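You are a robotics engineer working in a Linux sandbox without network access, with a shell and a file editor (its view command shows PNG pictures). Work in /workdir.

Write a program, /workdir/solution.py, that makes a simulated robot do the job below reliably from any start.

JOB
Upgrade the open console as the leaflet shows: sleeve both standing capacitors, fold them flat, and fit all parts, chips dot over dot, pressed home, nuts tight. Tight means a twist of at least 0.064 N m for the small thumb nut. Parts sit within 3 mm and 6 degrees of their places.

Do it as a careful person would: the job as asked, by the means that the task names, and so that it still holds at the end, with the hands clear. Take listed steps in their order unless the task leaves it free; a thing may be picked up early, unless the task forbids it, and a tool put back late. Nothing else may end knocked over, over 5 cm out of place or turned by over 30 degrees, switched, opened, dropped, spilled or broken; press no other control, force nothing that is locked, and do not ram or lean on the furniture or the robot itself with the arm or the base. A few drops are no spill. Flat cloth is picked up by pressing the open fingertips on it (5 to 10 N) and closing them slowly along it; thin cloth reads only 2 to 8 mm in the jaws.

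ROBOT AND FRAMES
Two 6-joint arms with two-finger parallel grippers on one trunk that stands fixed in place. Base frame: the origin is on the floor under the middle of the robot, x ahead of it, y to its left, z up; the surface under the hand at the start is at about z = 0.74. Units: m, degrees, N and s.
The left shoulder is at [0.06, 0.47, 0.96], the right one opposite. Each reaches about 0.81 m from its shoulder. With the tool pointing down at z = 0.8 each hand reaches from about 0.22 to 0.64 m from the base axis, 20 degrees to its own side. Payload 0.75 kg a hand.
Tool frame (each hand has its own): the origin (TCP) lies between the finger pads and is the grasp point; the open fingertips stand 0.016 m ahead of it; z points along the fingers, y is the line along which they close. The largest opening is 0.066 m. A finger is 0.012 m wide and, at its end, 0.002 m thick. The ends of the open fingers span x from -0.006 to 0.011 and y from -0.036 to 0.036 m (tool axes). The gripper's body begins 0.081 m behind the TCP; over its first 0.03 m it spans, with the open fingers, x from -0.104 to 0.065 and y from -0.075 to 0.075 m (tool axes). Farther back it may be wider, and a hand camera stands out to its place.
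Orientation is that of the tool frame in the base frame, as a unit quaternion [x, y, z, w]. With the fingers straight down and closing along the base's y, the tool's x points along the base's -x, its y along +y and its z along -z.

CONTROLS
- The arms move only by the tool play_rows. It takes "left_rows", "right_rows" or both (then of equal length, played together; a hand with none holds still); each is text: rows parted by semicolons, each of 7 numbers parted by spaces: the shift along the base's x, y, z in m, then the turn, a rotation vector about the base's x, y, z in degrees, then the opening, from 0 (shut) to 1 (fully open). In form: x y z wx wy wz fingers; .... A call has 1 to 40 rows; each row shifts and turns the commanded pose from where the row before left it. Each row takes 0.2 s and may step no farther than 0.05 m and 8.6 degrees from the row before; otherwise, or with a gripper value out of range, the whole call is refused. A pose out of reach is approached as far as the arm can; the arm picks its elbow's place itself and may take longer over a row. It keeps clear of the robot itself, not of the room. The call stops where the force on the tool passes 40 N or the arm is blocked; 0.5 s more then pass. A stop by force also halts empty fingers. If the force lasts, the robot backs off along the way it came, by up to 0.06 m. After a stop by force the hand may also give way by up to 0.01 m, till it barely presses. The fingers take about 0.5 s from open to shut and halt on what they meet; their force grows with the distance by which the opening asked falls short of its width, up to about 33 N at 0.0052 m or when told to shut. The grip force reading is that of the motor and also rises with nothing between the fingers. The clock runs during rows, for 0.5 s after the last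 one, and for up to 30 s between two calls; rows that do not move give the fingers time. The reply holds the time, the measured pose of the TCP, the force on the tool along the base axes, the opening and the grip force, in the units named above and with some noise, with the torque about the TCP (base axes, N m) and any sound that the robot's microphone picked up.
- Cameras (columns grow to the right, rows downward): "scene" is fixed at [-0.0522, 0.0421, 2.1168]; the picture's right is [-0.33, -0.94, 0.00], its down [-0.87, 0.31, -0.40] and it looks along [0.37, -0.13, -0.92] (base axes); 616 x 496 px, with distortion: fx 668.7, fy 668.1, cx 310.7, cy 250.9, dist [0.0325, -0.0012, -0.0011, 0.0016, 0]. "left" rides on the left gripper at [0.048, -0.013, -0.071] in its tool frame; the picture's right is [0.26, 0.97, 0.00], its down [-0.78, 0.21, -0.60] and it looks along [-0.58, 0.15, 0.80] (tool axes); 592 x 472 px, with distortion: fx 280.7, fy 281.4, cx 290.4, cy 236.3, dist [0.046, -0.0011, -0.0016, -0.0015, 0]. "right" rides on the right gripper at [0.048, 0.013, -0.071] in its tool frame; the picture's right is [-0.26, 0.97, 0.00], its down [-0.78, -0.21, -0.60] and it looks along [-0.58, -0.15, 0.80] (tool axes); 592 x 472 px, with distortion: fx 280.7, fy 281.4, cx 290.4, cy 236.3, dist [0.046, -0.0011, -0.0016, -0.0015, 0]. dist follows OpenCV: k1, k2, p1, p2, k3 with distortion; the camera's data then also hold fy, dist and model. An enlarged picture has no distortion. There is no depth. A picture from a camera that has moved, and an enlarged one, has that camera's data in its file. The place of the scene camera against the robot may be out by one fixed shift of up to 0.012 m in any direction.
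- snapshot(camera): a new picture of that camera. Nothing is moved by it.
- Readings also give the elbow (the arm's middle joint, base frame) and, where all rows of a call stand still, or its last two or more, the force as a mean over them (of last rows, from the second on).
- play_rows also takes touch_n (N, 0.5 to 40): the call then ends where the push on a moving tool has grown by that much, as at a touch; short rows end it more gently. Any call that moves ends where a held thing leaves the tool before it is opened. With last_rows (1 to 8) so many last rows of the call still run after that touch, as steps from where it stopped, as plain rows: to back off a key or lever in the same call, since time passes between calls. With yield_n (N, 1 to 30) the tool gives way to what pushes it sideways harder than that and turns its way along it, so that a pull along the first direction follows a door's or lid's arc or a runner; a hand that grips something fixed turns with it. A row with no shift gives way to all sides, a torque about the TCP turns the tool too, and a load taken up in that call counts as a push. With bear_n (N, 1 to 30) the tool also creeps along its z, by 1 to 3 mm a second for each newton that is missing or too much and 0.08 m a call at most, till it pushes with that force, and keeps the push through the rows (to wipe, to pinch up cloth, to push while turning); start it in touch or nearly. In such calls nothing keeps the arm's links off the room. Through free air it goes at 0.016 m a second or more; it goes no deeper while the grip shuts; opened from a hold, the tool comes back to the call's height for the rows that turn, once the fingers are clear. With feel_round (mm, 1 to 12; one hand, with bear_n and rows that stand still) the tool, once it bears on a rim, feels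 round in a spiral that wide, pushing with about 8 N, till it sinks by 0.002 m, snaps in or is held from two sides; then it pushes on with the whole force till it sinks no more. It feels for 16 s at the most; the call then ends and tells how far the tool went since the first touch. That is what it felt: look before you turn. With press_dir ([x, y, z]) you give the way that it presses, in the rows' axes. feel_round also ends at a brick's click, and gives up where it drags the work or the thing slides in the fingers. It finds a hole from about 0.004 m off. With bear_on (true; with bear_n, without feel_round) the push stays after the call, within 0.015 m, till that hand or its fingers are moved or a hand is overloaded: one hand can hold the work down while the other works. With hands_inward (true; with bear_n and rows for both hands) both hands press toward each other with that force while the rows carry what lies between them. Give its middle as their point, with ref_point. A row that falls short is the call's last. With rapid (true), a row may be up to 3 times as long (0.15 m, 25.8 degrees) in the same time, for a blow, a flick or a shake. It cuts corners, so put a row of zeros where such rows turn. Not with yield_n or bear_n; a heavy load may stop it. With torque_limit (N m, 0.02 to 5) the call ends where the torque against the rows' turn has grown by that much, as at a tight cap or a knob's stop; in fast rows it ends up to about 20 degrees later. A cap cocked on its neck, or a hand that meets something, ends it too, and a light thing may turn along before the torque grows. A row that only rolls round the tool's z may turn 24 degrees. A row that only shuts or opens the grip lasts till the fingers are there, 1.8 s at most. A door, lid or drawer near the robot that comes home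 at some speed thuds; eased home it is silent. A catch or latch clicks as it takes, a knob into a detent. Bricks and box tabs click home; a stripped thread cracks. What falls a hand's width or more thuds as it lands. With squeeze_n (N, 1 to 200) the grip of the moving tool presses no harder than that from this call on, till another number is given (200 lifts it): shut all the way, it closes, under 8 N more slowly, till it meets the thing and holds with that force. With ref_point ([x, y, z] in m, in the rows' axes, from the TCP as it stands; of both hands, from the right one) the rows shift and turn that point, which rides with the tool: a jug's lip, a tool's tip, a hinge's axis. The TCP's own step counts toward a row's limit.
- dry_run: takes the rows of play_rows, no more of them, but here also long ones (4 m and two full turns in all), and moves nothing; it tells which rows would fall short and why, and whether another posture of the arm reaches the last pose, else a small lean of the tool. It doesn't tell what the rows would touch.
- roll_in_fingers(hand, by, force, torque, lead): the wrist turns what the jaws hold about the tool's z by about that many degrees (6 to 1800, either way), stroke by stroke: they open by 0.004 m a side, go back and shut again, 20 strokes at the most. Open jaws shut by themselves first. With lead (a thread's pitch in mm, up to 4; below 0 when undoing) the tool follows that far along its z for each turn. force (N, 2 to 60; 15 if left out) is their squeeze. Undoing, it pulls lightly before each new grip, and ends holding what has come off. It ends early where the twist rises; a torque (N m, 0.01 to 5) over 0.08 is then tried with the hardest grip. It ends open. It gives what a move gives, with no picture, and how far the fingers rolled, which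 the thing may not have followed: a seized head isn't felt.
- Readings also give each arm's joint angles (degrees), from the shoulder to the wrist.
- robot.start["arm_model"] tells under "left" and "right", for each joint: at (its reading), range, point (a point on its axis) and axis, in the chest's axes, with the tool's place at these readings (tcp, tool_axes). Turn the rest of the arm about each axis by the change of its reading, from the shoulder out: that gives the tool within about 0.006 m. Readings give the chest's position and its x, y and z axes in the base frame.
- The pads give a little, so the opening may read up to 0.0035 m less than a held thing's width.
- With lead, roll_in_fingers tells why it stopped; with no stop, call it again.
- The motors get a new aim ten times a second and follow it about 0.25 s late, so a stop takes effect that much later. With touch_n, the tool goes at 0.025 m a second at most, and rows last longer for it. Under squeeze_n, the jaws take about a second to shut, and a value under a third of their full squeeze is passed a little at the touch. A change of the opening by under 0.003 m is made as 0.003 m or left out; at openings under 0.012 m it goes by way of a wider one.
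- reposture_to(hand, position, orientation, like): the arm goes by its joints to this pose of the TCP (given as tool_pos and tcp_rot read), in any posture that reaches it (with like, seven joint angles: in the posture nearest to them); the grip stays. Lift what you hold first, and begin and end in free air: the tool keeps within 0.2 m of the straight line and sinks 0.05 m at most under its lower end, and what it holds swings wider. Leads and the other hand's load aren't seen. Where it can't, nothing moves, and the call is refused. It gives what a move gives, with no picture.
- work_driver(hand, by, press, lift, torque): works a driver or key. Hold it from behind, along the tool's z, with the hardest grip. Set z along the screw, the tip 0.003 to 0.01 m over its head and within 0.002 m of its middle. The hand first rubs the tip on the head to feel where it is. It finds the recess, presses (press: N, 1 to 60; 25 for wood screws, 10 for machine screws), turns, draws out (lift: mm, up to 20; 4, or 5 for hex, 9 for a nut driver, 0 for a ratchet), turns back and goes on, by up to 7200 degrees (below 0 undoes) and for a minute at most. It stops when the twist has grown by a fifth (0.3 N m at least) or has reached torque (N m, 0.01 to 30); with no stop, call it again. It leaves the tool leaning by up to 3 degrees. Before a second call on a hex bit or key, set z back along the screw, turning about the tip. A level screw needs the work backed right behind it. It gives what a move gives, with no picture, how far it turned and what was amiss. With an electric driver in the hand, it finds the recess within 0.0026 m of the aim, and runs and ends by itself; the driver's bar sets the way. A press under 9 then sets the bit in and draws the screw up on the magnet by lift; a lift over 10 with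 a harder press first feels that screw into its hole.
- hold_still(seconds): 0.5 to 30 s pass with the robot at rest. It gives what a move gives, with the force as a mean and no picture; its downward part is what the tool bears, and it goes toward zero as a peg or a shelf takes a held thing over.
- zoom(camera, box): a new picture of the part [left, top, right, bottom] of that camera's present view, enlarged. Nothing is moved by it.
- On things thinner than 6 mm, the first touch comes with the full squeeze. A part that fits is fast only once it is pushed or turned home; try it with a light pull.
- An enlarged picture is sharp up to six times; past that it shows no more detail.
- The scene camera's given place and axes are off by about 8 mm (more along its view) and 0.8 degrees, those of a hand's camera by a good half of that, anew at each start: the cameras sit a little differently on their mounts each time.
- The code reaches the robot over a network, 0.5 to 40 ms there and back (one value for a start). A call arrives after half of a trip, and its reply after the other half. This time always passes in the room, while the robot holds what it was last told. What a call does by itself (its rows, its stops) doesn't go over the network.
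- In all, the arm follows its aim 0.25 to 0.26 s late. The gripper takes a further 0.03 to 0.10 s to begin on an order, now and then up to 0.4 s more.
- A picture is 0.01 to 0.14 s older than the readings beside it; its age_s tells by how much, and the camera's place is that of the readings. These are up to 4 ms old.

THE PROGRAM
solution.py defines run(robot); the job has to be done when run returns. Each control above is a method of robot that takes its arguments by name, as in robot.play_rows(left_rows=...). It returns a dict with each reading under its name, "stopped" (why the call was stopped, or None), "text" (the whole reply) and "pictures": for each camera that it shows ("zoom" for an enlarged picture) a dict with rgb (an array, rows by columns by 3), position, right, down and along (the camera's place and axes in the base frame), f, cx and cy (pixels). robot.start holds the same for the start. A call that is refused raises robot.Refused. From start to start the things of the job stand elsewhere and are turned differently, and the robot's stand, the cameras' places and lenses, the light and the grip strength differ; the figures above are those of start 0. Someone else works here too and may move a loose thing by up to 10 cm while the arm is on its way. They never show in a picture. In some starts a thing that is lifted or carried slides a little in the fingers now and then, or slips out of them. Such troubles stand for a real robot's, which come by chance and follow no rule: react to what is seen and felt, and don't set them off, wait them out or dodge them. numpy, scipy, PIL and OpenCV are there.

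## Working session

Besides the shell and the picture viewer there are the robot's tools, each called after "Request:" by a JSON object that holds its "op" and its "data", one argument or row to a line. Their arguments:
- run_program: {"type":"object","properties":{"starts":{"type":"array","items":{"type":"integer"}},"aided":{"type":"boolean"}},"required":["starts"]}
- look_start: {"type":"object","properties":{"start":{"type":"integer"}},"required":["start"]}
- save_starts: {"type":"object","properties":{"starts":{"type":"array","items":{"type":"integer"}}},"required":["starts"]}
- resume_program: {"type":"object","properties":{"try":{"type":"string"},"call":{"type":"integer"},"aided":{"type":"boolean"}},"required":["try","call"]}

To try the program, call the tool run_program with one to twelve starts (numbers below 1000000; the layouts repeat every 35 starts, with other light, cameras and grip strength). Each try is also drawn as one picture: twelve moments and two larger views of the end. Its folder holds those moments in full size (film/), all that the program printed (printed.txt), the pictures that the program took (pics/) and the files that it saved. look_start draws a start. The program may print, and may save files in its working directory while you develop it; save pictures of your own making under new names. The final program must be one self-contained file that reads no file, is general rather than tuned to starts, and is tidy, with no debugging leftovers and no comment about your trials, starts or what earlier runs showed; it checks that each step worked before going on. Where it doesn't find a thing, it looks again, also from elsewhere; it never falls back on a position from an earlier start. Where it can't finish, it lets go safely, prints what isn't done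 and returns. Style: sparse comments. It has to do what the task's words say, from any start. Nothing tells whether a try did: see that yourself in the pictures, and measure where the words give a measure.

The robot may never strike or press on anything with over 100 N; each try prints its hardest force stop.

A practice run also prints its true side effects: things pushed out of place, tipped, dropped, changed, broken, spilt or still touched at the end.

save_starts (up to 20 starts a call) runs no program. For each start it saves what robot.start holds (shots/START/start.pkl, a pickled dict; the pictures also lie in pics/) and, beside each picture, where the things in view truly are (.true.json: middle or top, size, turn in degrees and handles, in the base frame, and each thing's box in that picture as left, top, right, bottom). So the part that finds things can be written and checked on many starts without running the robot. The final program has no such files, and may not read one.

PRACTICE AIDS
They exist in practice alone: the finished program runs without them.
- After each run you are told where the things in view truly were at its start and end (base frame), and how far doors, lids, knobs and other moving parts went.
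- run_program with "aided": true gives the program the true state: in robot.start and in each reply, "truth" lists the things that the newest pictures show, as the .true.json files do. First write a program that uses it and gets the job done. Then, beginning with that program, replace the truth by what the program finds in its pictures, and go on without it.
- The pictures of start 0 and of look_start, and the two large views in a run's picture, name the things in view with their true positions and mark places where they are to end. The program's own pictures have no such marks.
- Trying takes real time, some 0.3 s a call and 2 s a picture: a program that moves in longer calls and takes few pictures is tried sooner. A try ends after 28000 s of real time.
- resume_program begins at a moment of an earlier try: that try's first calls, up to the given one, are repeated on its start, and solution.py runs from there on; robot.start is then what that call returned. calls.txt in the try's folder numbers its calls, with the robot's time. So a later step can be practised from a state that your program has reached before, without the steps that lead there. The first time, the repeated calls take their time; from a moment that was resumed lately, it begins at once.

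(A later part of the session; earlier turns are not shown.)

Request:
{"op": "run_program", "data": {
  "starts": [113,114,216,210,188,192,151,152,84,86,50,39]
}}

```text
start 113: the program ran to its end; ended at 561 s after 412 calls; force stops 0; side effects: none; picture: runs/011_start113/film.png
truly, at the start (base frame, m): open console middle [0.425, -0.05, 0.766], turned -90.0 degrees; shrink sleeve middle [0.354, 0.143, 0.749], turned -7.0 degrees; shrink sleeve middle [0.422, 0.255, 0.749], turned 1.0 degrees; nylon spacer middle [0.545, -0.146, 0.751], turned 59.0 degrees; nylon spacer middle [0.265, -0.294, 0.751], turned 86.0 degrees; heat sink middle [0.488, 0.142, 0.757], turned 88.0 degrees; cartridge guide middle [0.505, -0.26, 0.758], turned -90.0 degrees; static memory chip middle [0.411, 0.144, 0.749], turned -153.0 degrees; static memory chip middle [0.286, 0.351, 0.744], turned -129.0 degrees; boot chip middle [0.354, 0.285, 0.749], turned 85.0 degrees; upgrade card middle [0.37, -0.285, 0.761], turned -90.0 degrees; small thumb nut middle [0.304, -0.311, 0.751], turned 105.0 degrees; small thumb nut middle [0.378, -0.395, 0.751], turned 145.0 degrees; graphics chip middle [0.44, -0.255, 0.757], turned -90.0 degrees; modulator lid middle [0.47, 0.245, 0.757], turned -90.0 degrees; jack block middle [0.507, -0.371, 0.754], turned -38.0 degrees
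truly, at the end (base frame, m): open console middle [0.418, -0.048, 0.766], turned -93.0 degrees; shrink sleeve middle [0.354, 0.143, 0.749], turned -4.0 degrees; shrink sleeve middle [0.422, 0.255, 0.749], turned 6.0 degrees; heat sink middle [0.488, 0.142, 0.757], turned 88.0 degrees; cartridge guide middle [0.505, -0.26, 0.758], turned -90.0 degrees; static memory chip middle [0.411, 0.144, 0.749], turned -154.0 degrees; static memory chip middle [0.286, 0.351, 0.744], turned -129.0 degrees; boot chip middle [0.354, 0.285, 0.749], turned 85.0 degrees; upgrade card middle [0.412, -0.073, 0.774], turned -93.0 degrees; small thumb nut middle [0.415, -0.028, 0.785], turned -119.0 degrees; small thumb nut middle [0.378, -0.395, 0.751], turned 145.0 degrees; graphics chip middle [0.44, -0.255, 0.757], turned -90.0 degrees; modulator lid middle [0.47, 0.245, 0.757], turned -90.0 degrees; jack block middle [0.507, -0.37, 0.754], turned -38.0 degrees; standing blue capacitor middle [0.424, 0.036, 0.785], turned to 0.0 degrees (shut 0.0, open 90.0)
truly, parts that move: standing blue capacitor turns from 0 (shut) to 90 (open) degrees: 0 at the start, 0 to 0 on the way, 0 at the end

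start 114: the program ran to its end; ended at 525 s after 409 calls; force stops 0; side effects: none; picture: runs/011_start114/film.png
truly, at the start (base frame, m): open console middle [0.475, -0.05, 0.766], turned -90.0 degrees; shrink sleeve middle [0.278, -0.164, 0.744], turned -67.0 degrees; shrink sleeve middle [0.493, 0.286, 0.749], turned -9.0 degrees; nylon spacer middle [0.286, 0.098, 0.746], turned 127.0 degrees; nylon spacer middle [0.315, -0.302, 0.751], turned -78.0 degrees; heat sink middle [0.573, 0.162, 0.757], turned 45.0 degrees; cartridge guide middle [0.555, -0.26, 0.758], turned -90.0 degrees; static memory chip middle [0.269, 0.173, 0.744], turned 178.0 degrees; static memory chip middle [0.311, 0.257, 0.754], turned -12.0 degrees; boot chip middle [0.535, 0.308, 0.751], turned -169.0 degrees; upgrade card middle [0.42, -0.285, 0.761], turned -90.0 degrees; small thumb nut middle [0.354, -0.285, 0.751], turned 124.0 degrees; small thumb nut middle [0.344, -0.46, 0.747], turned -119.0 degrees; graphics chip middle [0.49, -0.255, 0.757], turned -90.0 degrees; modulator lid middle [0.52, 0.245, 0.757], turned -90.0 degrees; jack block middle [0.54, -0.388, 0.758], turned 85.0 degrees
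truly, at the end (base frame, m): open console middle [0.464, -0.059, 0.766], turned -88.0 degrees; shrink sleeve middle [0.493, 0.286, 0.749], turned -13.0 degrees; nylon spacer middle [0.459, -0.039, 0.771], turned 153.0 degrees; heat sink middle [0.573, 0.162, 0.757], turned 45.0 degrees; cartridge guide middle [0.555, -0.26, 0.758], turned -90.0 degrees; static memory chip middle [0.269, 0.173, 0.744], turned 178.0 degrees; static memory chip middle [0.312, 0.257, 0.754], turned -11.0 degrees; boot chip middle [0.535, 0.308, 0.751], turned -169.0 degrees; upgrade card middle [0.461, -0.084, 0.774], turned -88.0 degrees; small thumb nut middle [0.459, -0.039, 0.785], turned 32.0 degrees; small thumb nut middle [0.344, -0.46, 0.747], turned -119.0 degrees; graphics chip middle [0.49, -0.255, 0.757], turned -90.0 degrees; modulator lid middle [0.52, 0.245, 0.757], turned -90.0 degrees; jack block middle [0.54, -0.388, 0.758], turned 89.0 degrees

start 216: the program ran to its end; ended at 609 s after 419 calls; force stops 0; side effects: none; picture: runs/011_start216/film.png
truly, at the start (base frame, m): open console middle [0.475, -0.1, 0.766], turned -90.0 degrees; shrink sleeve middle [0.299, 0.106, 0.744], turned -75.0 degrees; shrink sleeve middle [0.54, 0.138, 0.749], turned 5.0 degrees; nylon spacer middle [0.418, -0.256, 0.751], turned 176.0 degrees; heat sink middle [0.576, 0.092, 0.757], turned 158.0 degrees; cartridge guide middle [0.555, -0.31, 0.758], turned -90.0 degrees; static memory chip middle [0.463, 0.095, 0.749], turned -26.0 degrees; static memory chip middle [0.448, 0.152, 0.749], turned 52.0 degrees; boot chip middle [0.328, 0.186, 0.75], turned -163.0 degrees; upgrade card middle [0.42, -0.335, 0.761], turned -90.0 degrees; small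 thumb nut middle [0.47, -0.368, 0.751], turned -155.0 degrees; small thumb nut middle [0.389, -0.509, 0.747], turned 31.0 degrees; graphics chip middle [0.277, -0.32, 0.744], turned -85.0 degrees; modulator lid middle [0.52, 0.195, 0.757], turned -90.0 degrees; jack block middle [0.453, -0.512, 0.753], turned -150.0 degrees; standing blue capacitor middle [0.477, -0.016, 0.785], turned to 0.0 degrees (shut 0.0, open 90.0)
truly, at the end (base frame, m): open console middle [0.474, -0.095, 0.766], turned -88.0 degrees; shrink sleeve middle [0.299, 0.106, 0.744], turned -75.0 degrees; shrink sleeve middle [0.54, 0.139, 0.749], turned 10.0 degrees; nylon spacer middle [0.468, -0.075, 0.771], turned -110.0 degrees; nylon spacer middle [0.471, -0.165, 0.771], turned 113.0 degrees; heat sink middle [0.576, 0.093, 0.757], turned 158.0 degrees; cartridge guide middle [0.555, -0.309, 0.758], turned -90.0 degrees; static memory chip middle [0.463, 0.096, 0.749], turned -26.0 degrees; static memory chip middle [0.448, 0.153, 0.749], turned 52.0 degrees; boot chip middle [0.329, 0.186, 0.75], turned -164.0 degrees; upgrade card middle [0.503, -0.107, 0.779], turned -74.0 degrees; small thumb nut middle [0.389, -0.509, 0.747], turned 31.0 degrees; graphics chip middle [0.277, -0.32, 0.744], turned -85.0 degrees; modulator lid middle [0.52, 0.196, 0.757], turned -90.0 degrees; jack block middle [0.453, -0.512, 0.753], turned -150.0 degrees
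truly, parts that move: standing blue capacitor turns from 0 (shut) to 90 (open) degrees: 0 at the start, 0 to 0 on the way, 0 at the end; standing brown capacitor turns from 0 (shut) to 90 (open) degrees: 0 at the start, 0 to 0 on the way, -0 at the end

start 210: the program ran to its end; ended at 580 s after 406 calls; force stops 0; side effects: none; picture: runs/011_start210/film.png
truly, at the start (base frame, m): open console middle [0.434, -0.07, 0.766], turned 89.0 degrees; shrink sleeve middle [0.279, -0.048, 0.744], turned -118.0 degrees; shrink sleeve middle [0.33, 0.32, 0.744], turned -17.0 degrees; nylon spacer middle [0.568, -0.175, 0.751], turned -127.0 degrees; nylon spacer middle [0.587, -0.331, 0.751], turned -92.0 degrees; heat sink middle [0.475, 0.166, 0.757], turned 139.0 degrees; cartridge guide middle [0.555, -0.26, 0.758], turned -90.0 degrees; static memory chip middle [0.368, 0.156, 0.749], turned -117.0 degrees; static memory chip middle [0.534, 0.363, 0.744], turned 52.0 degrees; boot chip middle [0.592, 0.186, 0.753], turned -4.0 degrees; upgrade card middle [0.42, -0.285, 0.761], turned -90.0 degrees; small thumb nut middle [0.328, -0.261, 0.751], turned -75.0 degrees; small thumb nut middle [0.417, -0.473, 0.747], turned 93.0 degrees; graphics chip middle [0.49, -0.255, 0.757], turned -90.0 degrees; modulator lid middle [0.52, 0.245, 0.757], turned -90.0 degrees; jack block middle [0.573, -0.449, 0.753], turned 150.0 degrees
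truly, at the end (base frame, m): open console middle [0.431, -0.073, 0.766], turned 87.0 degrees; shrink sleeve middle [0.279, -0.048, 0.744], turned -118.0 degrees; shrink sleeve middle [0.33, 0.32, 0.744], turned -17.0 degrees; nylon spacer middle [0.439, -0.003, 0.771], turned 9.0 degrees; heat sink middle [0.475, 0.166, 0.757], turned 139.0 degrees; cartridge guide middle [0.555, -0.26, 0.758], turned -90.0 degrees; static memory chip middle [0.368, 0.156, 0.749], turned -117.0 degrees; static memory chip middle [0.534, 0.363, 0.744], turned 52.0 degrees; boot chip middle [0.591, 0.186, 0.753], turned -3.0 degrees; upgrade card middle [0.436, -0.048, 0.774], turned 87.0 degrees; small thumb nut middle [0.434, -0.093, 0.785], turned 51.0 degrees; small thumb nut middle [0.417, -0.473, 0.747], turned 93.0 degrees; graphics chip middle [0.49, -0.255, 0.757], turned -90.0 degrees; modulator lid middle [0.52, 0.245, 0.757], turned -90.0 degrees; jack block middle [0.573, -0.449, 0.753], turned 150.0 degrees; standing blue capacitor middle [0.424, -0.157, 0.785], turned to 0.0 degrees (shut 0.0, open 90.0)
truly, parts that move: standing blue capacitor turns from 0 (shut) to 90 (open) degrees: 0 at the start, 0 to 0 on the way, 0 at the end

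start 188: the program ran to its end; ended at 447 s after 336 calls; force stops 1, the hardest at 40 N; side effects: none; picture: runs/011_start188/film.png
truly, at the start (base frame, m): open console middle [0.475, -0.05, 0.766], turned -90.0 degrees; shrink sleeve middle [0.291, 0.144, 0.744], turned 56.0 degrees; shrink sleeve middle [0.29, 0.242, 0.744], turned 21.0 degrees; nylon spacer middle [0.345, -0.003, 0.751], turned -64.0 degrees; nylon spacer middle [0.347, -0.324, 0.751], turned 38.0 degrees; heat sink middle [0.281, 0.103, 0.752], turned 7.0 degrees; cartridge guide middle [0.561, -0.313, 0.758], turned -69.0 degrees; static memory chip middle [0.503, 0.15, 0.749], turned -34.0 degrees; static memory chip middle [0.343, 0.207, 0.749], turned 47.0 degrees; boot chip middle [0.459, 0.342, 0.744], turned -131.0 degrees; upgrade card middle [0.42, -0.285, 0.761], turned -90.0 degrees; small thumb nut middle [0.515, -0.323, 0.751], turned 38.0 degrees; small thumb nut middle [0.356, -0.469, 0.747], turned -88.0 degrees; graphics chip middle [0.333, -0.258, 0.75], turned -137.0 degrees; modulator lid middle [0.52, 0.245, 0.757], turned -90.0 degrees; jack block middle [0.442, -0.406, 0.764], turned 156.0 degrees
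truly, at the end (base frame, m): open console middle [0.476, -0.05, 0.766], turned -90.0 degrees; shrink sleeve middle [0.291, 0.144, 0.744], turned 56.0 degrees; shrink sleeve middle [0.29, 0.242, 0.744], turned 21.0 degrees; nylon spacer middle [0.345, -0.003, 0.751], turned -64.0 degrees; nylon spacer middle [0.347, -0.324, 0.751], turned 38.0 degrees; heat sink middle [0.533, 0.003, 0.78], turned -90.0 degrees; cartridge guide middle [0.588, -0.059, 0.761], turned 92.0 degrees; static memory chip middle [0.419, -0.02, 0.77], turned -89.0 degrees; static memory chip middle [0.343, 0.207, 0.749], turned 47.0 degrees; boot chip middle [0.459, 0.342, 0.744], turned -131.0 degrees; upgrade card middle [0.42, -0.285, 0.761], turned -90.0 degrees; small thumb nut middle [0.356, -0.469, 0.747], turned -88.0 degrees; graphics chip middle [0.333, -0.258, 0.75], turned -137.0 degrees; modulator lid middle [0.52, 0.245, 0.757], turned -90.0 degrees; jack block middle [0.442, -0.406, 0.764], turned 156.0 degrees

start 192: the program ran to its end; ended at 389 s after 287 calls; force stops 0; side effects: none; picture: runs/011_start192/film.png
truly, at the start (base frame, m): open console middle [0.475, -0.05, 0.766], turned -90.0 degrees; shrink sleeve middle [0.479, 0.145, 0.749], turned 6.0 degrees; shrink sleeve middle [0.621, 0.24, 0.744], turned -121.0 degrees; nylon spacer middle [0.351, 0.101, 0.751], turned 143.0 degrees; nylon spacer middle [0.355, -0.278, 0.751], turned -90.0 degrees; heat sink middle [0.561, 0.146, 0.757], turned 92.0 degrees; cartridge guide middle [0.521, -0.312, 0.758], turned -1.0 degrees; static memory chip middle [0.284, 0.137, 0.744], turned -140.0 degrees; static memory chip middle [0.581, 0.302, 0.752], turned 8.0 degrees; upgrade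 card middle [0.42, -0.285, 0.761], turned -90.0 degrees; small thumb nut middle [0.526, -0.272, 0.751], turned 143.0 degrees; small thumb nut middle [0.388, -0.421, 0.747], turned -138.0 degrees; graphics chip middle [0.49, -0.255, 0.757], turned -90.0 degrees; modulator lid middle [0.52, 0.245, 0.757], turned -90.0 degrees; jack block middle [0.567, -0.446, 0.749], turned -94.0 degrees; standing blue capacitor middle [0.477, 0.034, 0.785], turned to 0.0 degrees (shut 0.0, open 90.0)
truly, at the end (base frame, m): open console middle [0.475, -0.05, 0.766], turned -90.0 degrees; shrink sleeve middle [0.479, 0.145, 0.749], turned 7.0 degrees; shrink sleeve middle [0.621, 0.24, 0.744], turned -121.0 degrees; nylon spacer middle [0.351, 0.101, 0.751], turned 143.0 degrees; nylon spacer middle [0.355, -0.278, 0.751], turned -90.0 degrees; heat sink middle [0.533, 0.002, 0.78], turned 91.0 degrees; cartridge guide middle [0.531, -0.074, 0.778], turned 90.0 degrees; static memory chip middle [0.419, -0.02, 0.77], turned -90.0 degrees; static memory chip middle [0.581, 0.302, 0.752], turned 8.0 degrees; boot chip middle [0.477, 0.302, 0.752], turned -174.0 degrees; upgrade card middle [0.42, -0.285, 0.761], turned -90.0 degrees; small thumb nut middle [0.526, -0.272, 0.751], turned 143.0 degrees; small thumb nut middle [0.388, -0.421, 0.747], turned -138.0 degrees; graphics chip middle [0.49, -0.255, 0.757], turned -90.0 degrees; modulator lid middle [0.52, 0.245, 0.757], turned -90.0 degrees; jack block middle [0.567, -0.446, 0.749], turned -94.0 degrees
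truly, parts that move: standing blue capacitor turns from 0 (shut) to 90 (open) degrees: 0 at the start, 0 to 0 on the way, 0 at the end; standing brown capacitor turns from 0 (shut) to 90 (open) degrees: 0 at the start, 0 to 0 on the way, -0 at the end

start 151: the program ran to its end; ended at 318 s after 219 calls; force stops 0; side effects: none; picture: runs/011_start151/film.png
truly, at the start (base frame, m): open console middle [0.475, -0.05, 0.766], turned -90.0 degrees; shrink sleeve middle [0.281, -0.033, 0.744], turned 134.0 degrees; shrink sleeve middle [0.426, 0.191, 0.749], turned -5.0 degrees; nylon spacer middle [0.368, 0.085, 0.751], turned -18.0 degrees; nylon spacer middle [0.593, -0.262, 0.751], turned 123.0 degrees; heat sink middle [0.502, 0.152, 0.757], turned 172.0 degrees; cartridge guide middle [0.555, -0.26, 0.758], turned -90.0 degrees; static memory chip middle [0.29, 0.143, 0.744], turned 58.0 degrees; static memory chip middle [0.316, 0.269, 0.753], turned 169.0 degrees; boot chip middle [0.547, 0.336, 0.744], turned 118.0 degrees; upgrade card middle [0.42, -0.285, 0.761], turned -90.0 degrees; small thumb nut middle [0.361, -0.307, 0.751], turned 13.0 degrees; small thumb nut middle [0.328, -0.334, 0.751], turned 153.0 degrees; graphics chip middle [0.49, -0.255, 0.757], turned -90.0 degrees; modulator lid middle [0.52, 0.245, 0.757], turned -90.0 degrees; jack block middle [0.358, -0.431, 0.756], turned -11.0 degrees
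truly, at the end (base frame, m): open console middle [0.475, -0.05, 0.766], turned -90.0 degrees; shrink sleeve middle [0.48, 0.034, 0.788], turned 180.0 degrees; shrink sleeve middle [0.477, 0.002, 0.789], turned -180.0 degrees; nylon spacer middle [0.368, 0.085, 0.751], turned -18.0 degrees; nylon spacer middle [0.593, -0.262, 0.751], turned 123.0 degrees; heat sink middle [0.502, 0.152, 0.757], turned 172.0 degrees; cartridge guide middle [0.555, -0.26, 0.758], turned -90.0 degrees; static memory chip middle [0.29, 0.143, 0.744], turned 58.0 degrees; static memory chip middle [0.316, 0.269, 0.753], turned 169.0 degrees; boot chip middle [0.547, 0.336, 0.744], turned 118.0 degrees; upgrade card middle [0.42, -0.285, 0.761], turned -90.0 degrees; small thumb nut middle [0.361, -0.307, 0.751], turned 13.0 degrees; small thumb nut middle [0.328, -0.334, 0.751], turned 153.0 degrees; graphics chip middle [0.49, -0.255, 0.757], turned -90.0 degrees; modulator lid middle [0.52, 0.245, 0.757], turned -90.0 degrees; jack block middle [0.358, -0.431, 0.756], turned -11.0 degrees

start 152: the program ran to its end; ended at 325 s after 221 calls; force stops 0; side effects: none; picture: runs/011_start152/film.png
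truly, at the start (base frame, m): open console middle [0.475, -0.05, 0.766], turned -90.0 degrees; shrink sleeve middle [0.396, 0.151, 0.749], turned -1.0 degrees; shrink sleeve middle [0.384, 0.219, 0.749], turned 4.0 degrees; nylon spacer middle [0.329, -0.166, 0.751], turned 67.0 degrees; nylon spacer middle [0.465, -0.326, 0.751], turned -64.0 degrees; heat sink middle [0.543, 0.153, 0.757], turned -71.0 degrees; cartridge guide middle [0.555, -0.26, 0.758], turned -90.0 degrees; static memory chip middle [0.43, 0.15, 0.757], turned -90.0 degrees; static memory chip middle [0.597, 0.194, 0.752], turned -103.0 degrees; boot chip middle [0.439, 0.333, 0.744], turned 16.0 degrees; upgrade card middle [0.307, -0.277, 0.759], turned 123.0 degrees; small thumb nut middle [0.525, -0.327, 0.751], turned 107.0 degrees; small thumb nut middle [0.488, -0.443, 0.747], turned -98.0 degrees; graphics chip middle [0.423, -0.255, 0.754], turned -11.0 degrees; modulator lid middle [0.52, 0.245, 0.757], turned -90.0 degrees; jack block middle [0.317, -0.387, 0.759], turned -179.0 degrees
truly, at the end (base frame, m): open console middle [0.475, -0.05, 0.766], turned -90.0 degrees; shrink sleeve middle [0.478, 0.034, 0.789], turned -164.0 degrees; shrink sleeve middle [0.478, 0.002, 0.789], turned 180.0 degrees; nylon spacer middle [0.329, -0.166, 0.751], turned 67.0 degrees; nylon spacer middle [0.465, -0.326, 0.751], turned -64.0 degrees; heat sink middle [0.543, 0.153, 0.757], turned -71.0 degrees; cartridge guide middle [0.555, -0.26, 0.758], turned -90.0 degrees; static memory chip middle [0.43, 0.15, 0.757], turned -90.0 degrees; static memory chip middle [0.597, 0.194, 0.752], turned -103.0 degrees; boot chip middle [0.439, 0.333, 0.744], turned 16.0 degrees; upgrade card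 middle [0.307, -0.277, 0.759], turned 123.0 degrees; small thumb nut middle [0.525, -0.327, 0.751], turned 107.0 degrees; small thumb nut middle [0.488, -0.443, 0.747], turned -98.0 degrees; graphics chip middle [0.424, -0.253, 0.752], turned -6.0 degrees; modulator lid middle [0.52, 0.245, 0.757], turned -90.0 degrees; jack block middle [0.317, -0.387, 0.759], turned -179.0 degrees

start 84: the program ran to its end; ended at 344 s after 242 calls; force stops 0; side effects: none; picture: runs/011_start84/film.png
truly, at the start (base frame, m): open console middle [0.525, -0.05, 0.766], turned -90.0 degrees; shrink sleeve middle [0.332, 0.089, 0.744], turned 140.0 degrees; shrink sleeve middle [0.578, 0.288, 0.749], turned 0.0 degrees; nylon spacer middle [0.344, -0.202, 0.746], turned -119.0 degrees; nylon spacer middle [0.349, -0.266, 0.746], turned 139.0 degrees; heat sink middle [0.318, 0.015, 0.752], turned -136.0 degrees; cartridge guide middle [0.598, -0.319, 0.758], turned -1.0 degrees; static memory chip middle [0.323, -0.045, 0.744], turned -12.0 degrees; static memory chip middle [0.345, 0.207, 0.744], turned -85.0 degrees; boot chip middle [0.45, 0.368, 0.744], turned 51.0 degrees; upgrade card middle [0.47, -0.285, 0.761], turned -90.0 degrees; small thumb nut middle [0.404, -0.288, 0.751], turned -44.0 degrees; small thumb nut middle [0.517, -0.385, 0.751], turned -156.0 degrees; graphics chip middle [0.578, -0.233, 0.749], turned 160.0 degrees; modulator lid middle [0.57, 0.245, 0.757], turned -90.0 degrees; jack block middle [0.515, -0.457, 0.753], turned -22.0 degrees
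truly, at the end (base frame, m): open console middle [0.524, -0.05, 0.766], turned -90.0 degrees; shrink sleeve middle [0.332, 0.089, 0.744], turned 140.0 degrees; shrink sleeve middle [0.578, 0.288, 0.749], turned 1.0 degrees; nylon spacer middle [0.344, -0.202, 0.746], turned -119.0 degrees; nylon spacer middle [0.349, -0.266, 0.746], turned 139.0 degrees; heat sink middle [0.318, 0.015, 0.752], turned -136.0 degrees; cartridge guide middle [0.598, -0.319, 0.758], turned -1.0 degrees; static memory chip middle [0.468, -0.02, 0.77], turned -90.0 degrees; static memory chip middle [0.468, 0.034, 0.77], turned -90.0 degrees; boot chip middle [0.468, -0.078, 0.77], turned -90.0 degrees; upgrade card middle [0.47, -0.285, 0.761], turned -90.0 degrees; small thumb nut middle [0.404, -0.288, 0.751], turned -44.0 degrees; small thumb nut middle [0.517, -0.385, 0.751], turned -156.0 degrees; graphics chip middle [0.578, -0.233, 0.749], turned 160.0 degrees; modulator lid middle [0.57, 0.245, 0.757], turned -90.0 degrees; jack block middle [0.515, -0.457, 0.753], turned -22.0 degrees

start 86: the program ran to its end; ended at 228 s after 157 calls; force stops 0; side effects: none; picture: runs/011_start86/film.png
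truly, at the start (base frame, m): open console middle [0.432, -0.03, 0.766], turned -88.0 degrees; shrink sleeve middle [0.28, 0.034, 0.744], turned -27.0 degrees; shrink sleeve middle [0.298, 0.195, 0.744], turned 14.0 degrees; nylon spacer middle [0.365, -0.198, 0.751], turned 66.0 degrees; nylon spacer middle [0.293, -0.295, 0.746], turned -139.0 degrees; heat sink middle [0.584, 0.135, 0.757], turned -2.0 degrees; cartridge guide middle [0.569, -0.274, 0.758], turned -90.0 degrees; static memory chip middle [0.325, 0.135, 0.754], turned -179.0 degrees; static memory chip middle [0.515, 0.168, 0.749], turned 124.0 degrees; boot chip middle [0.391, 0.28, 0.752], turned -64.0 degrees; upgrade card middle [0.485, -0.293, 0.759], turned 15.0 degrees; small thumb nut middle [0.394, -0.325, 0.751], turned -36.0 degrees; small thumb nut middle [0.46, -0.399, 0.751], turned 79.0 degrees; graphics chip middle [0.283, -0.193, 0.744], turned -164.0 degrees; modulator lid middle [0.534, 0.231, 0.757], turned -90.0 degrees; jack block middle [0.513, -0.462, 0.753], turned -115.0 degrees
truly, at the end (base frame, m): open console middle [0.432, -0.03, 0.766], turned -89.0 degrees; shrink sleeve middle [0.28, 0.034, 0.744], turned -27.0 degrees; shrink sleeve middle [0.298, 0.195, 0.744], turned 14.0 degrees; nylon spacer middle [0.365, -0.198, 0.751], turned 66.0 degrees; nylon spacer middle [0.293, -0.295, 0.746], turned -139.0 degrees; heat sink middle [0.584, 0.135, 0.757], turned -2.0 degrees; cartridge guide middle [0.569, -0.274, 0.758], turned -90.0 degrees; static memory chip middle [0.325, 0.135, 0.754], turned -179.0 degrees; static memory chip middle [0.375, -0.002, 0.77], turned -88.0 degrees; boot chip middle [0.391, 0.279, 0.752], turned -64.0 degrees; upgrade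 card middle [0.485, -0.293, 0.759], turned 15.0 degrees; small thumb nut middle [0.46, -0.399, 0.751], turned 79.0 degrees; graphics chip middle [0.283, -0.193, 0.744], turned -164.0 degrees; modulator lid middle [0.534, 0.231, 0.757], turned -90.0 degrees; jack block middle [0.513, -0.462, 0.753], turned -115.0 degrees; standing blue capacitor middle [0.432, 0.054, 0.785], turned to 0.0 degrees (shut 0.0, open 90.0)
truly, parts that move: standing blue capacitor turns from 0 (shut) to 90 (open) degrees: 0 at the start, 0 to 0 on the way, 0 at the end

start 50: the program ran to its end; ended at 172 s after 117 calls; force stops 0; side effects: none; picture: runs/011_start50/film.png
truly, at the start (base frame, m): open console middle [0.475, -0.05, 0.766], turned -90.0 degrees; shrink sleeve middle [0.559, 0.153, 0.749], turned -10.0 degrees; shrink sleeve middle [0.361, 0.222, 0.749], turned -3.0 degrees; nylon spacer middle [0.327, -0.071, 0.751], turned -25.0 degrees; heat sink middle [0.278, -0.041, 0.752], turned 88.0 degrees; cartridge guide middle [0.555, -0.26, 0.758], turned -90.0 degrees; static memory chip middle [0.317, 0.153, 0.752], turned -57.0 degrees; static memory chip middle [0.288, 0.293, 0.744], turned 89.0 degrees; boot chip middle [0.414, 0.337, 0.744], turned 161.0 degrees; upgrade card middle [0.363, -0.264, 0.754], turned -20.0 degrees; small thumb nut middle [0.509, -0.289, 0.751], turned 27.0 degrees; small thumb nut middle [0.294, -0.381, 0.747], turned 9.0 degrees; graphics chip middle [0.273, -0.164, 0.744], turned 64.0 degrees; modulator lid middle [0.52, 0.245, 0.757], turned -90.0 degrees; jack block middle [0.476, -0.431, 0.753], turned 90.0 degrees; standing blue capacitor middle [0.477, 0.034, 0.785], turned to 0.0 degrees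 (shut 0.0, open 90.0)
truly, at the end (base frame, m): open console middle [0.475, -0.05, 0.766], turned -90.0 degrees; shrink sleeve middle [0.559, 0.153, 0.749], turned -10.0 degrees; shrink sleeve middle [0.361, 0.222, 0.749], turned -3.0 degrees; nylon spacer middle [0.327, -0.071, 0.751], turned -25.0 degrees; nylon spacer middle [0.355, -0.278, 0.751], turned -90.0 degrees; heat sink middle [0.278, -0.041, 0.752], turned 88.0 degrees; cartridge guide middle [0.555, -0.26, 0.758], turned -90.0 degrees; static memory chip middle [0.317, 0.153, 0.752], turned -57.0 degrees; static memory chip middle [0.288, 0.293, 0.744], turned 89.0 degrees; boot chip middle [0.414, 0.337, 0.744], turned 161.0 degrees; upgrade card middle [0.363, -0.264, 0.754], turned -20.0 degrees; small thumb nut middle [0.509, -0.289, 0.751], turned 27.0 degrees; small thumb nut middle [0.294, -0.381, 0.747], turned 9.0 degrees; graphics chip middle [0.273, -0.164, 0.744], turned 64.0 degrees; modulator lid middle [0.52, 0.245, 0.757], turned -90.0 degrees; jack block middle [0.476, -0.431, 0.753], turned 90.0 degrees
truly, parts that move: standing blue capacitor turns from 0 (shut) to 90 (open) degrees: 0 at the start, 0 to 0 on the way, 0 at the end; standing brown capacitor turns from 0 (shut) to 90 (open) degrees: 0 at the start, 0 to 0 on the way, 0 at the end

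start 39: the program ran to its end; ended at 172 s after 119 calls; force stops 0; side effects: none; picture: runs/011_start39/film.png
truly, at the start (base frame, m): open console middle [0.472, -0.07, 0.766], turned 95.0 degrees; shrink sleeve middle [0.295, 0.104, 0.744], turned -94.0 degrees; shrink sleeve middle [0.358, 0.232, 0.749], turned 17.0 degrees; nylon spacer middle [0.323, 0.025, 0.751], turned 3.0 degrees; nylon spacer middle [0.316, -0.346, 0.751], turned -47.0 degrees; heat sink middle [0.584, 0.105, 0.757], turned 85.0 degrees; cartridge guide middle [0.555, -0.31, 0.758], turned -90.0 degrees; static memory chip middle [0.486, 0.114, 0.749], turned 163.0 degrees; static memory chip middle [0.279, 0.248, 0.744], turned 63.0 degrees; boot chip middle [0.571, 0.29, 0.744], turned -159.0 degrees; upgrade card middle [0.453, -0.314, 0.753], turned 107.0 degrees; small thumb nut middle [0.295, -0.38, 0.747], turned 88.0 degrees; small thumb nut middle [0.529, -0.48, 0.747], turned 177.0 degrees; graphics chip middle [0.29, -0.306, 0.751], turned 147.0 degrees; modulator lid middle [0.52, 0.195, 0.757], turned -90.0 degrees; jack block middle [0.464, -0.42, 0.758], turned -149.0 degrees
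truly, at the end (base frame, m): open console middle [0.472, -0.07, 0.766], turned 95.0 degrees; shrink sleeve middle [0.295, 0.104, 0.744], turned -94.0 degrees; shrink sleeve middle [0.358, 0.232, 0.749], turned 17.0 degrees; nylon spacer middle [0.323, 0.025, 0.751], turned 3.0 degrees; nylon spacer middle [0.316, -0.346, 0.751], turned -47.0 degrees; heat sink middle [0.584, 0.105, 0.757], turned 85.0 degrees; cartridge guide middle [0.555, -0.31, 0.758], turned -90.0 degrees; static memory chip middle [0.486, 0.114, 0.749], turned 163.0 degrees; static memory chip middle [0.279, 0.248, 0.744], turned 63.0 degrees; boot chip middle [0.571, 0.29, 0.744], turned -159.0 degrees; upgrade card middle [0.453, -0.314, 0.753], turned 107.0 degrees; small thumb nut middle [0.295, -0.38, 0.747], turned 88.0 degrees; small thumb nut middle [0.529, -0.48, 0.747], turned 177.0 degrees; graphics chip middle [0.29, -0.306, 0.751], turned 147.0 degrees; modulator lid middle [0.52, 0.195, 0.757], turned -90.0 degrees; jack block middle [0.464, -0.42, 0.758], turned -149.0 degrees
```

```bash
cd /workdir; for s in 113 114 210; do echo "== $s"; sed -n '/plan thumb/,$p' runs/011_start$s/log.txt | grep -E '] nut|stop|hard|step|undo|Error|tight' | cut -c1-100 | sed 's/^\[[0-9]* //; s/\[\]$//' | awk '{printf "%s | ", $0} END {print ""}' | cut -c1-2000; done; sed -n '/plan thumb/,$p' runs/011_start114/log.txt | grep -E 'bear|turn|back|again|shut|console' | cut -c1-110 | head -30
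```

```text
== 113
365s] nut 0.67 3.7 | 437s] nut 0.65 0.88 | 453s] nut 0.63 0.39 | 468s] nut 0.65 0.03 | 473s] shut hard [-0.13 -0.24  5.24] 13.0 | 476s] step -140 -0.04 e5 0.41 13.0  | 478s] step -130 -0.05 e5 0.37 13.0  | 481s] step -120 -0.02 e5 0.4 13.0  | 484s] step -110 -0.03 e5 0.43 13.0  | 487s] step -100 -0.02 e5 0.58 13.0  | 490s] step -90 0.03 e5 0.19 12.6  | 492s] step -80 -0.01 e5 0.21 12.6  | 495s] step -70 -0.07 e5 0.38 12.6  | 498s] step -60 -0.09 e5 0.38 12.6  | 501s] step -50 -0.22 e5 0.99 12.6  | 504s] step -40 -0.3 e5 1.12 13.0  | 506s] step -30 -0.06 e5 0.38 13.0  | 509s] step -20 -0.04 e5 0.48 12.4  | 512s] step -10 -0.09 e5 0.6 12.2  | 514s] stop stopped in row 4 (right hand): the held thing left the tool; the commanded pose is n | 520s] nut 0.11 3.29 | 524s] shut hard [ 1.46 -1.06 20.86] 0.0 | 536s] no stop [ 0.93  1.34 19.06] -0.01 0.0  | 543s] nut 0.15 2.41 | 
== 114
356s] nut 0.6 3.68 | 418s] nut 0.61 0.56 | 433s] nut 0.61 0.05 | 438s] shut hard [-1.12  0.65  1.12] 13.3 | 441s] step -140 -0.04 e5 0.58 13.7  | 444s] step -130 -0.06 e5 0.35 13.7  | 446s] step -120 -0.05 e5 0.3 13.7  | 449s] step -110 -0.1 e5 0.69 13.7  | 452s] step -100 -0.1 e5 0.62 13.7  | 455s] step -90 -0.07 e5 0.77 13.7  | 458s] step -80 -0.01 e5 0.56 13.7  | 460s] step -70 -0.07 e5 0.69 13.3  | 463s] step -60 -0.03 e5 0.46 13.3  | 466s] step -50 -0.05 e5 0.29 13.3  | 469s] step -40 -0.07 e5 0.36 13.0  | 471s] step -30 -0.1 e5 0.71 13.0  | 474s] step -20 -0.25 e5 1.48 13.0  | 477s] step -10 -0.23 e5 1.2 13.3  | 480s] step 0 -0.12 e5 0.9 13.3  | 482s] step 10 -0.07 e5 0.5 13.0  | 485s] step 20 -0.11 e5 0.98 12.6  | 488s] step 30 -0.28 e5 1.44 13.0  | 491s] step 40 -0.26 e5 1.38 13.7  | 494s] step 50 -0.14 e5 0.76 13.7  | 500s] nut 0.68 2.02 | 502s] shut hard [-1.39 -0.63  5.16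] 12.6 | 505s] stop stopped in row 6 (right hand): the held thing left the tool; the commanded pose is n | 509s] nut 0.69 2.66 | 
== 210
403s] nut 0.6 3.59 | 471s] nut 0.6 0.76 | 488s] nut 0.47 0.18 | 490s] shut hard [-1.63 -0.58  3.65] 12.4 | 500s] stop stopped in row 36 (right hand): the held thing left the tool; the commanded pose is  | 507s] nut 0.58 -0.36 | 511s] shut hard [-0.26  1.47 16.5 ] 0.0 | 521s] no stop [ 2.09  1.3  13.07] -0.03 0.0  | 528s] nut 0.59 -0.38 | 537s] undo -4 0.17 e5 1.09 12.8  | 540s] undo -8 0.05 e5 1.28 12.8  | 543s] undo -12 0.07 e5 1.57 12.7  | 546s] undo -16 0.04 e5 1.28 12.4  | 548s] undo -20 -0.03 e5 1.59 12.1  | 551s] undo -24 0.04 e5 1.35 11.9  | 554s] undo -28 0.09 e5 1.36 11.8  | 556s] undo -32 0.03 e5 1.44 11.7  | 559s] undo -36 0.01 e5 1.59 11.5  | 562s] undo -40 0.07 e5 1.37 11.6  | 565s] undo -44 0.08 e5 0.9 11.6  | 568s] undo -48 0.06 e5 0.83 11.6  | 
[259 334s] console 0.8 726.27 [-0.34 -0.11  0.06 -0.15  0.01 -0.06]
[262 337s] console 0.79 706.12 [-0.12 -0.43  0.09 -0.24  0.07 -0.03]
[272 347s] bear [ 0.76 -0.22  9.83] [49.13 55.67 49.31 -4.43 65.09  6.9 ] 0.07
[273 349s] turn 0 [ 0.64 -0.14  9.46] tz -0.07 e5 0.31 13.3 []
[276 355s] back [-0.52  0.51  6.91] [-0.83 -0.43  4.84]
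[278 356s] console 0.74 374.23 [ 0.27  0.2  -0.14  0.    0.04 -0.03]
[280 359s] shut [-0.96  0.86  5.04] 14.0
[281 362s] turn 1 [-2.27 -0.11  4.87] tz -0.06 e5 0.73 13.3 []
[284 368s] back [-1.53  0.49  6.25] [-0.33  0.23  4.49]
[286 370s] shut [-0.32  0.1   4.58] 13.7
[287 374s] turn 2 [-1.34  1.76  4.4 ] tz -0.04 e5 0.47 13.3 []
[290 380s] back [-2.22  0.99  4.56] [-0.46  0.34  5.83]
[292 382s] shut [-0.43 -0.23  5.88] 13.7
[293 386s] turn 3 [-0.14  1.68  4.96] tz 0.01 e5 0.37 13.3 []
[296 392s] back [-0.49  1.08  6.95] [-0.17 -0.65  4.76]
[297 393s] again [-0.84  0.25  4.97]
[299 395s] shut [-0.75  0.61  5.18] 13.7
[300 399s] turn 4 [-1.2   1.17  3.97] tz -0.01 e5 0.6 13.3 []
[303 405s] back [-1.58  0.69  4.15] [-0.54 -0.14  4.66]
[305 407s] shut [-0.7   0.25  4.7 ] 13.7
[306 411s] turn 5 [-1.5   1.18  4.67] tz -0.04 e5 0.39 13.3 []
[309 417s] back [-1.5   1.23  5.41] [-0.37  0.95  5.17]
[311 418s] console 0.75 366.74 [ 1.19 -2.42  0.05 -0.04  0.09  0.52]
[312 419s] again [-0.27 -0.51  0.89]
[313 420s] again [-0.33 -0.56  0.91]
[315 423s] shut [-1.36  0.48  0.89] 13.7
[316 426s] turn 6 [-4.74 -0.75  1.16] tz -0.08 e5 0.45 13.3 []
[319 432s] back [-3.96  1.91  3.05] [-1.49  0.8   3.55]
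[321 433s] console 0.75 363.23 [ 2.83 -3.26 -0.01 -0.07  0.06  0.68]
[322 435s] again [-1.09  0.11  0.82]
```

```bash
cd /workdir; for s in 188 192 84 86 151 152 216; do echo "== $s"; grep -E '] left |] press|top press|touch|RESULT|TROUBLE|stop|wiggle|Error|tight' runs/011_start$s/log.txt | sed 's/^\[[0-9]* //' | cut -c1-100 | head -22; done
```

```text
== 188
223s] wiggle 1 11.5 7.5
230s] left heat sink -1.52
236s] RESULT heat sink 0.56 [-0.53  0.35 -0.29] [ 0.26 -0.11 -0.4 ]
249s] touch right lean 24.0 [-0.75 -0.78  2.56] [-4.1 -3.9  5.8] [  45.49   60.26   41.88   -4.72   
252s] top press 10 [-2.03 -0.07  1.8 ] [-0.3 -1.1 11.8] []
254s] top press 18 [-2.48  0.02  1.38] [ 9.   9.3 21. ] []
255s] top press 25 [-3.72  1.29  1.09] [ 2.1  2.5 25.5] []
257s] stop stopped in row 4 (right hand): the force on the tool passed its limit at 40 N (the readin
261s] RESULT heat sink 0.61 [-1.64 -0.7  -1.88] [-1.19  1.63 -0.49]
307s] left cartridge guide -0.28
313s] RESULT cartridge guide 0.26 [ 0.33 -1.37  1.02] [ 1.05  0.47 -0.1 ]
334s] touch right lean 16.0 [ 0.17  0.54 -4.99] [-3.7 -3.8  3. ] [39.75 56.28 48.87 -0.32 61.67 -4.2
336s] top press 10 [ 5.07 -2.94 -4.77] [3.5 2.2 3.8] []
338s] top press 18 [  7.24  -5.76 -11.97] [-4.4 -4.1  6.7] []
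339s] top press 25 [  7.37  -5.71 -12.32] [ 3.3  3.3 12.4] []
341s] top press 31 [  7.43  -5.95 -12.29] [ 3.4  3.  16.8] []
345s] RESULT cartridge guide 0.42 [ 0.34 -5.27  1.41] [-0.49  1.67  1.23]
386s] wiggle 1 -1.5 2.92
390s] wiggle 2 -1.5 2.74
396s] wiggle 3 -3.5 2.62
396s] left memory chip 2.62
400s] press 10 [0.41 0.15 2.52] [ 7.7 -9.2 13.6] []
== 192
207s] wiggle 1 13.5 8.47
214s] wiggle 2 7.5 -0.51
217s] left heat sink -0.63
223s] RESULT heat sink 0.66 [-0.23 -0.14  0.49] [0.68 0.18 0.01]
236s] touch left lean 24.0 [-1.32  0.8   2.28] [ 1.  -0.3  3.9] [-47.12  57.09  48.16   7.47  48.82 
239s] top press 10 [1.16 2.3  0.75] [ 7.  -7.3 12.9] []
241s] top press 18 [ 5.85  3.22 -2.86] [ 1.7  0.7 18.9] []
242s] top press 25 [ 6.14  3.57 -3.35] [ 0.8  1.  24.4] []
244s] top press 31 [ 5.95  3.98 -3.61] [10.6 -8.5 31.4] []
248s] RESULT heat sink 0.68 [ 0.27 -0.23 -0.28] [-0.61 -0.05  1.36]
301s] left cartridge guide 0.28
307s] RESULT cartridge guide 0.95 [-0.44  0.34  0.34] [-0.19  0.27 -0.04]
322s] touch right lean 16.0 [-0.51 -0.86  1.71] [1.9 1.9 3.5] [40.25 53.8  52.94 -1.53 58.43  0.07]
325s] top press 10 [ 0.54 -3.17 -0.26] [ 6.6  6.9 13.8] []
326s] top press 18 [ 0.89 -3.75 -0.31] [-5.4 -5.1 16.6] []
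328s] top press 25 [ 1.1  -3.85 -0.54] [-3.9 -4.7 21.7] []
329s] top press 31 [ 1.5  -3.88 -0.71] [ 6.6  4.7 28. ] []
333s] RESULT cartridge guide 0.89 [ 0.44 -0.09  0.31] [-0.13 -0.08 -0.03]
373s] left memory chip -0.17
376s] press 10 [ 0.71 -0.01 -0.64] [ 1.5 -1.7 12. ] []
378s] press 18 [ 0.78  0.1  -1.69] [ 10.7 -13.2  17.3] ['snap']
384s] RESULT memory chip 0.83 [ 0.24  0.06 -0.68] [ 0.71  0.39 -0.06]
== 84
221s] wiggle 1 2.5 3.93
225s] left boot chip 0.79
229s] press 10 [0.14 0.66 0.18] [ 11.3 -11.3  12.3] []
230s] press 18 [ 0.01  0.33 -0.54] [ 2.4 -4.5 15.4] ['snap']
237s] RESULT boot chip 0.77 [ 0.71 -0.63 -2.25] [-2.19 -2.46  0.09]
274s] left memory chip 0.8
278s] press 10 [ 0.26 -0.21  0.67] [ 2.8  1.2 12.3] []
280s] press 18 [ 0.31 -0.37 -0.28] [10.5 10.6 16. ] ['snap']
286s] RESULT memory chip 0.75 [-0.59 -0.07  0.39] [-2.07  2.29 -0.22]
325s] left memory chip 0.88
329s] press 10 [-0.56 -0.08  0.94] [-3.8  3.4 10.6] []
330s] press 18 [-0.63 -0.13 -0.17] [ 2.8 -2.  14. ] ['snap']
336s] RESULT memory chip 0.7 [-0.12  0.14 -0.32] [0.07 0.15 0.04]
== 86
208s] left memory chip 0.43
212s] press 10 [-0.47 -0.56  0.14] [-2.8  5.1  8.7] []
213s] press 18 [-0.41 -0.53 -0.93] [-0.5  0.2 15.1] ['snap']
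220s] RESULT memory chip 0.7 [-0.88 -0.05  1.4 ] [-3.04  3.16 -1.78]
== 151
226s] wiggle 1 20.5 18.46
239s] wiggle 2 -5.5 1.18
240s] left sleeve 1.2
247s] RESULT sleeve 0.88 [-0.46  1.05  0.88] [-6.    0.32  0.  ]
305s] left sleeve 0.16
312s] RESULT sleeve 0.84 [0.29 0.62 0.45] [-0.5 -0.2 -0. ]
== 152
23s] tight travel 124.65 [65.66 31.52]
35s] tight travel 40.0 [31.24 14.38]
229s] wiggle 1 28.5 27.93
236s] wiggle 2 24.5 23.64
247s] left sleeve 0.16
254s] RESULT sleeve 0.83 [-0.17  1.03  0.05] [-0.63 -0.03  0.  ]
310s] left sleeve 1.13
317s] RESULT sleeve 0.93 [0.39 0.9  0.18] [-2.1  -0.15  0.  ]
== 216
210s] left spacer -1.34
216s] RESULT spacer 0.83 [-0.5   0.43 -0.2 ] [ 0.01 -0.14  0.  ]
257s] left spacer -0.38
263s] RESULT spacer 0.86 [-0.43  0.33 -0.06] [ 0.2 -0.2 -0. ]
299s] wiggle 1 5.5 7.32
305s] wiggle 2 3.5 7.17
311s] wiggle 3 1.5 6.3
312s] left upgrade card 6.3
315s] press 10 [-1.28  2.27  6.19] [11.2  8.  17.4] []
316s] press 18 [-1.28  2.29  6.13] [ 9.1  7.8 23.2] []
318s] press 24 [-1.23  2.13  6.35] [ 6.7  4.1 27.2] []
324s] RESULT upgrade card 0.3 [-0.4  -0.47 -1.16] [-1.13 -0.31 -0.19]
364s] wiggle 1 4.5 6.11
369s] wiggle 2 2.5 5.5
375s] wiggle 3 0.5 5.34
376s] left thumb nut 5.24
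527s] no stop [-6.87  0.67  5.08] -0.13 3.3 []
552s] no stop [-9.76  1.98  4.94] -0.2 0.0 []
604s] RESULT thumb nut 0.33 [ 1.63  1.18 -2.26] [-0.1   0.62 -0.  ]
```

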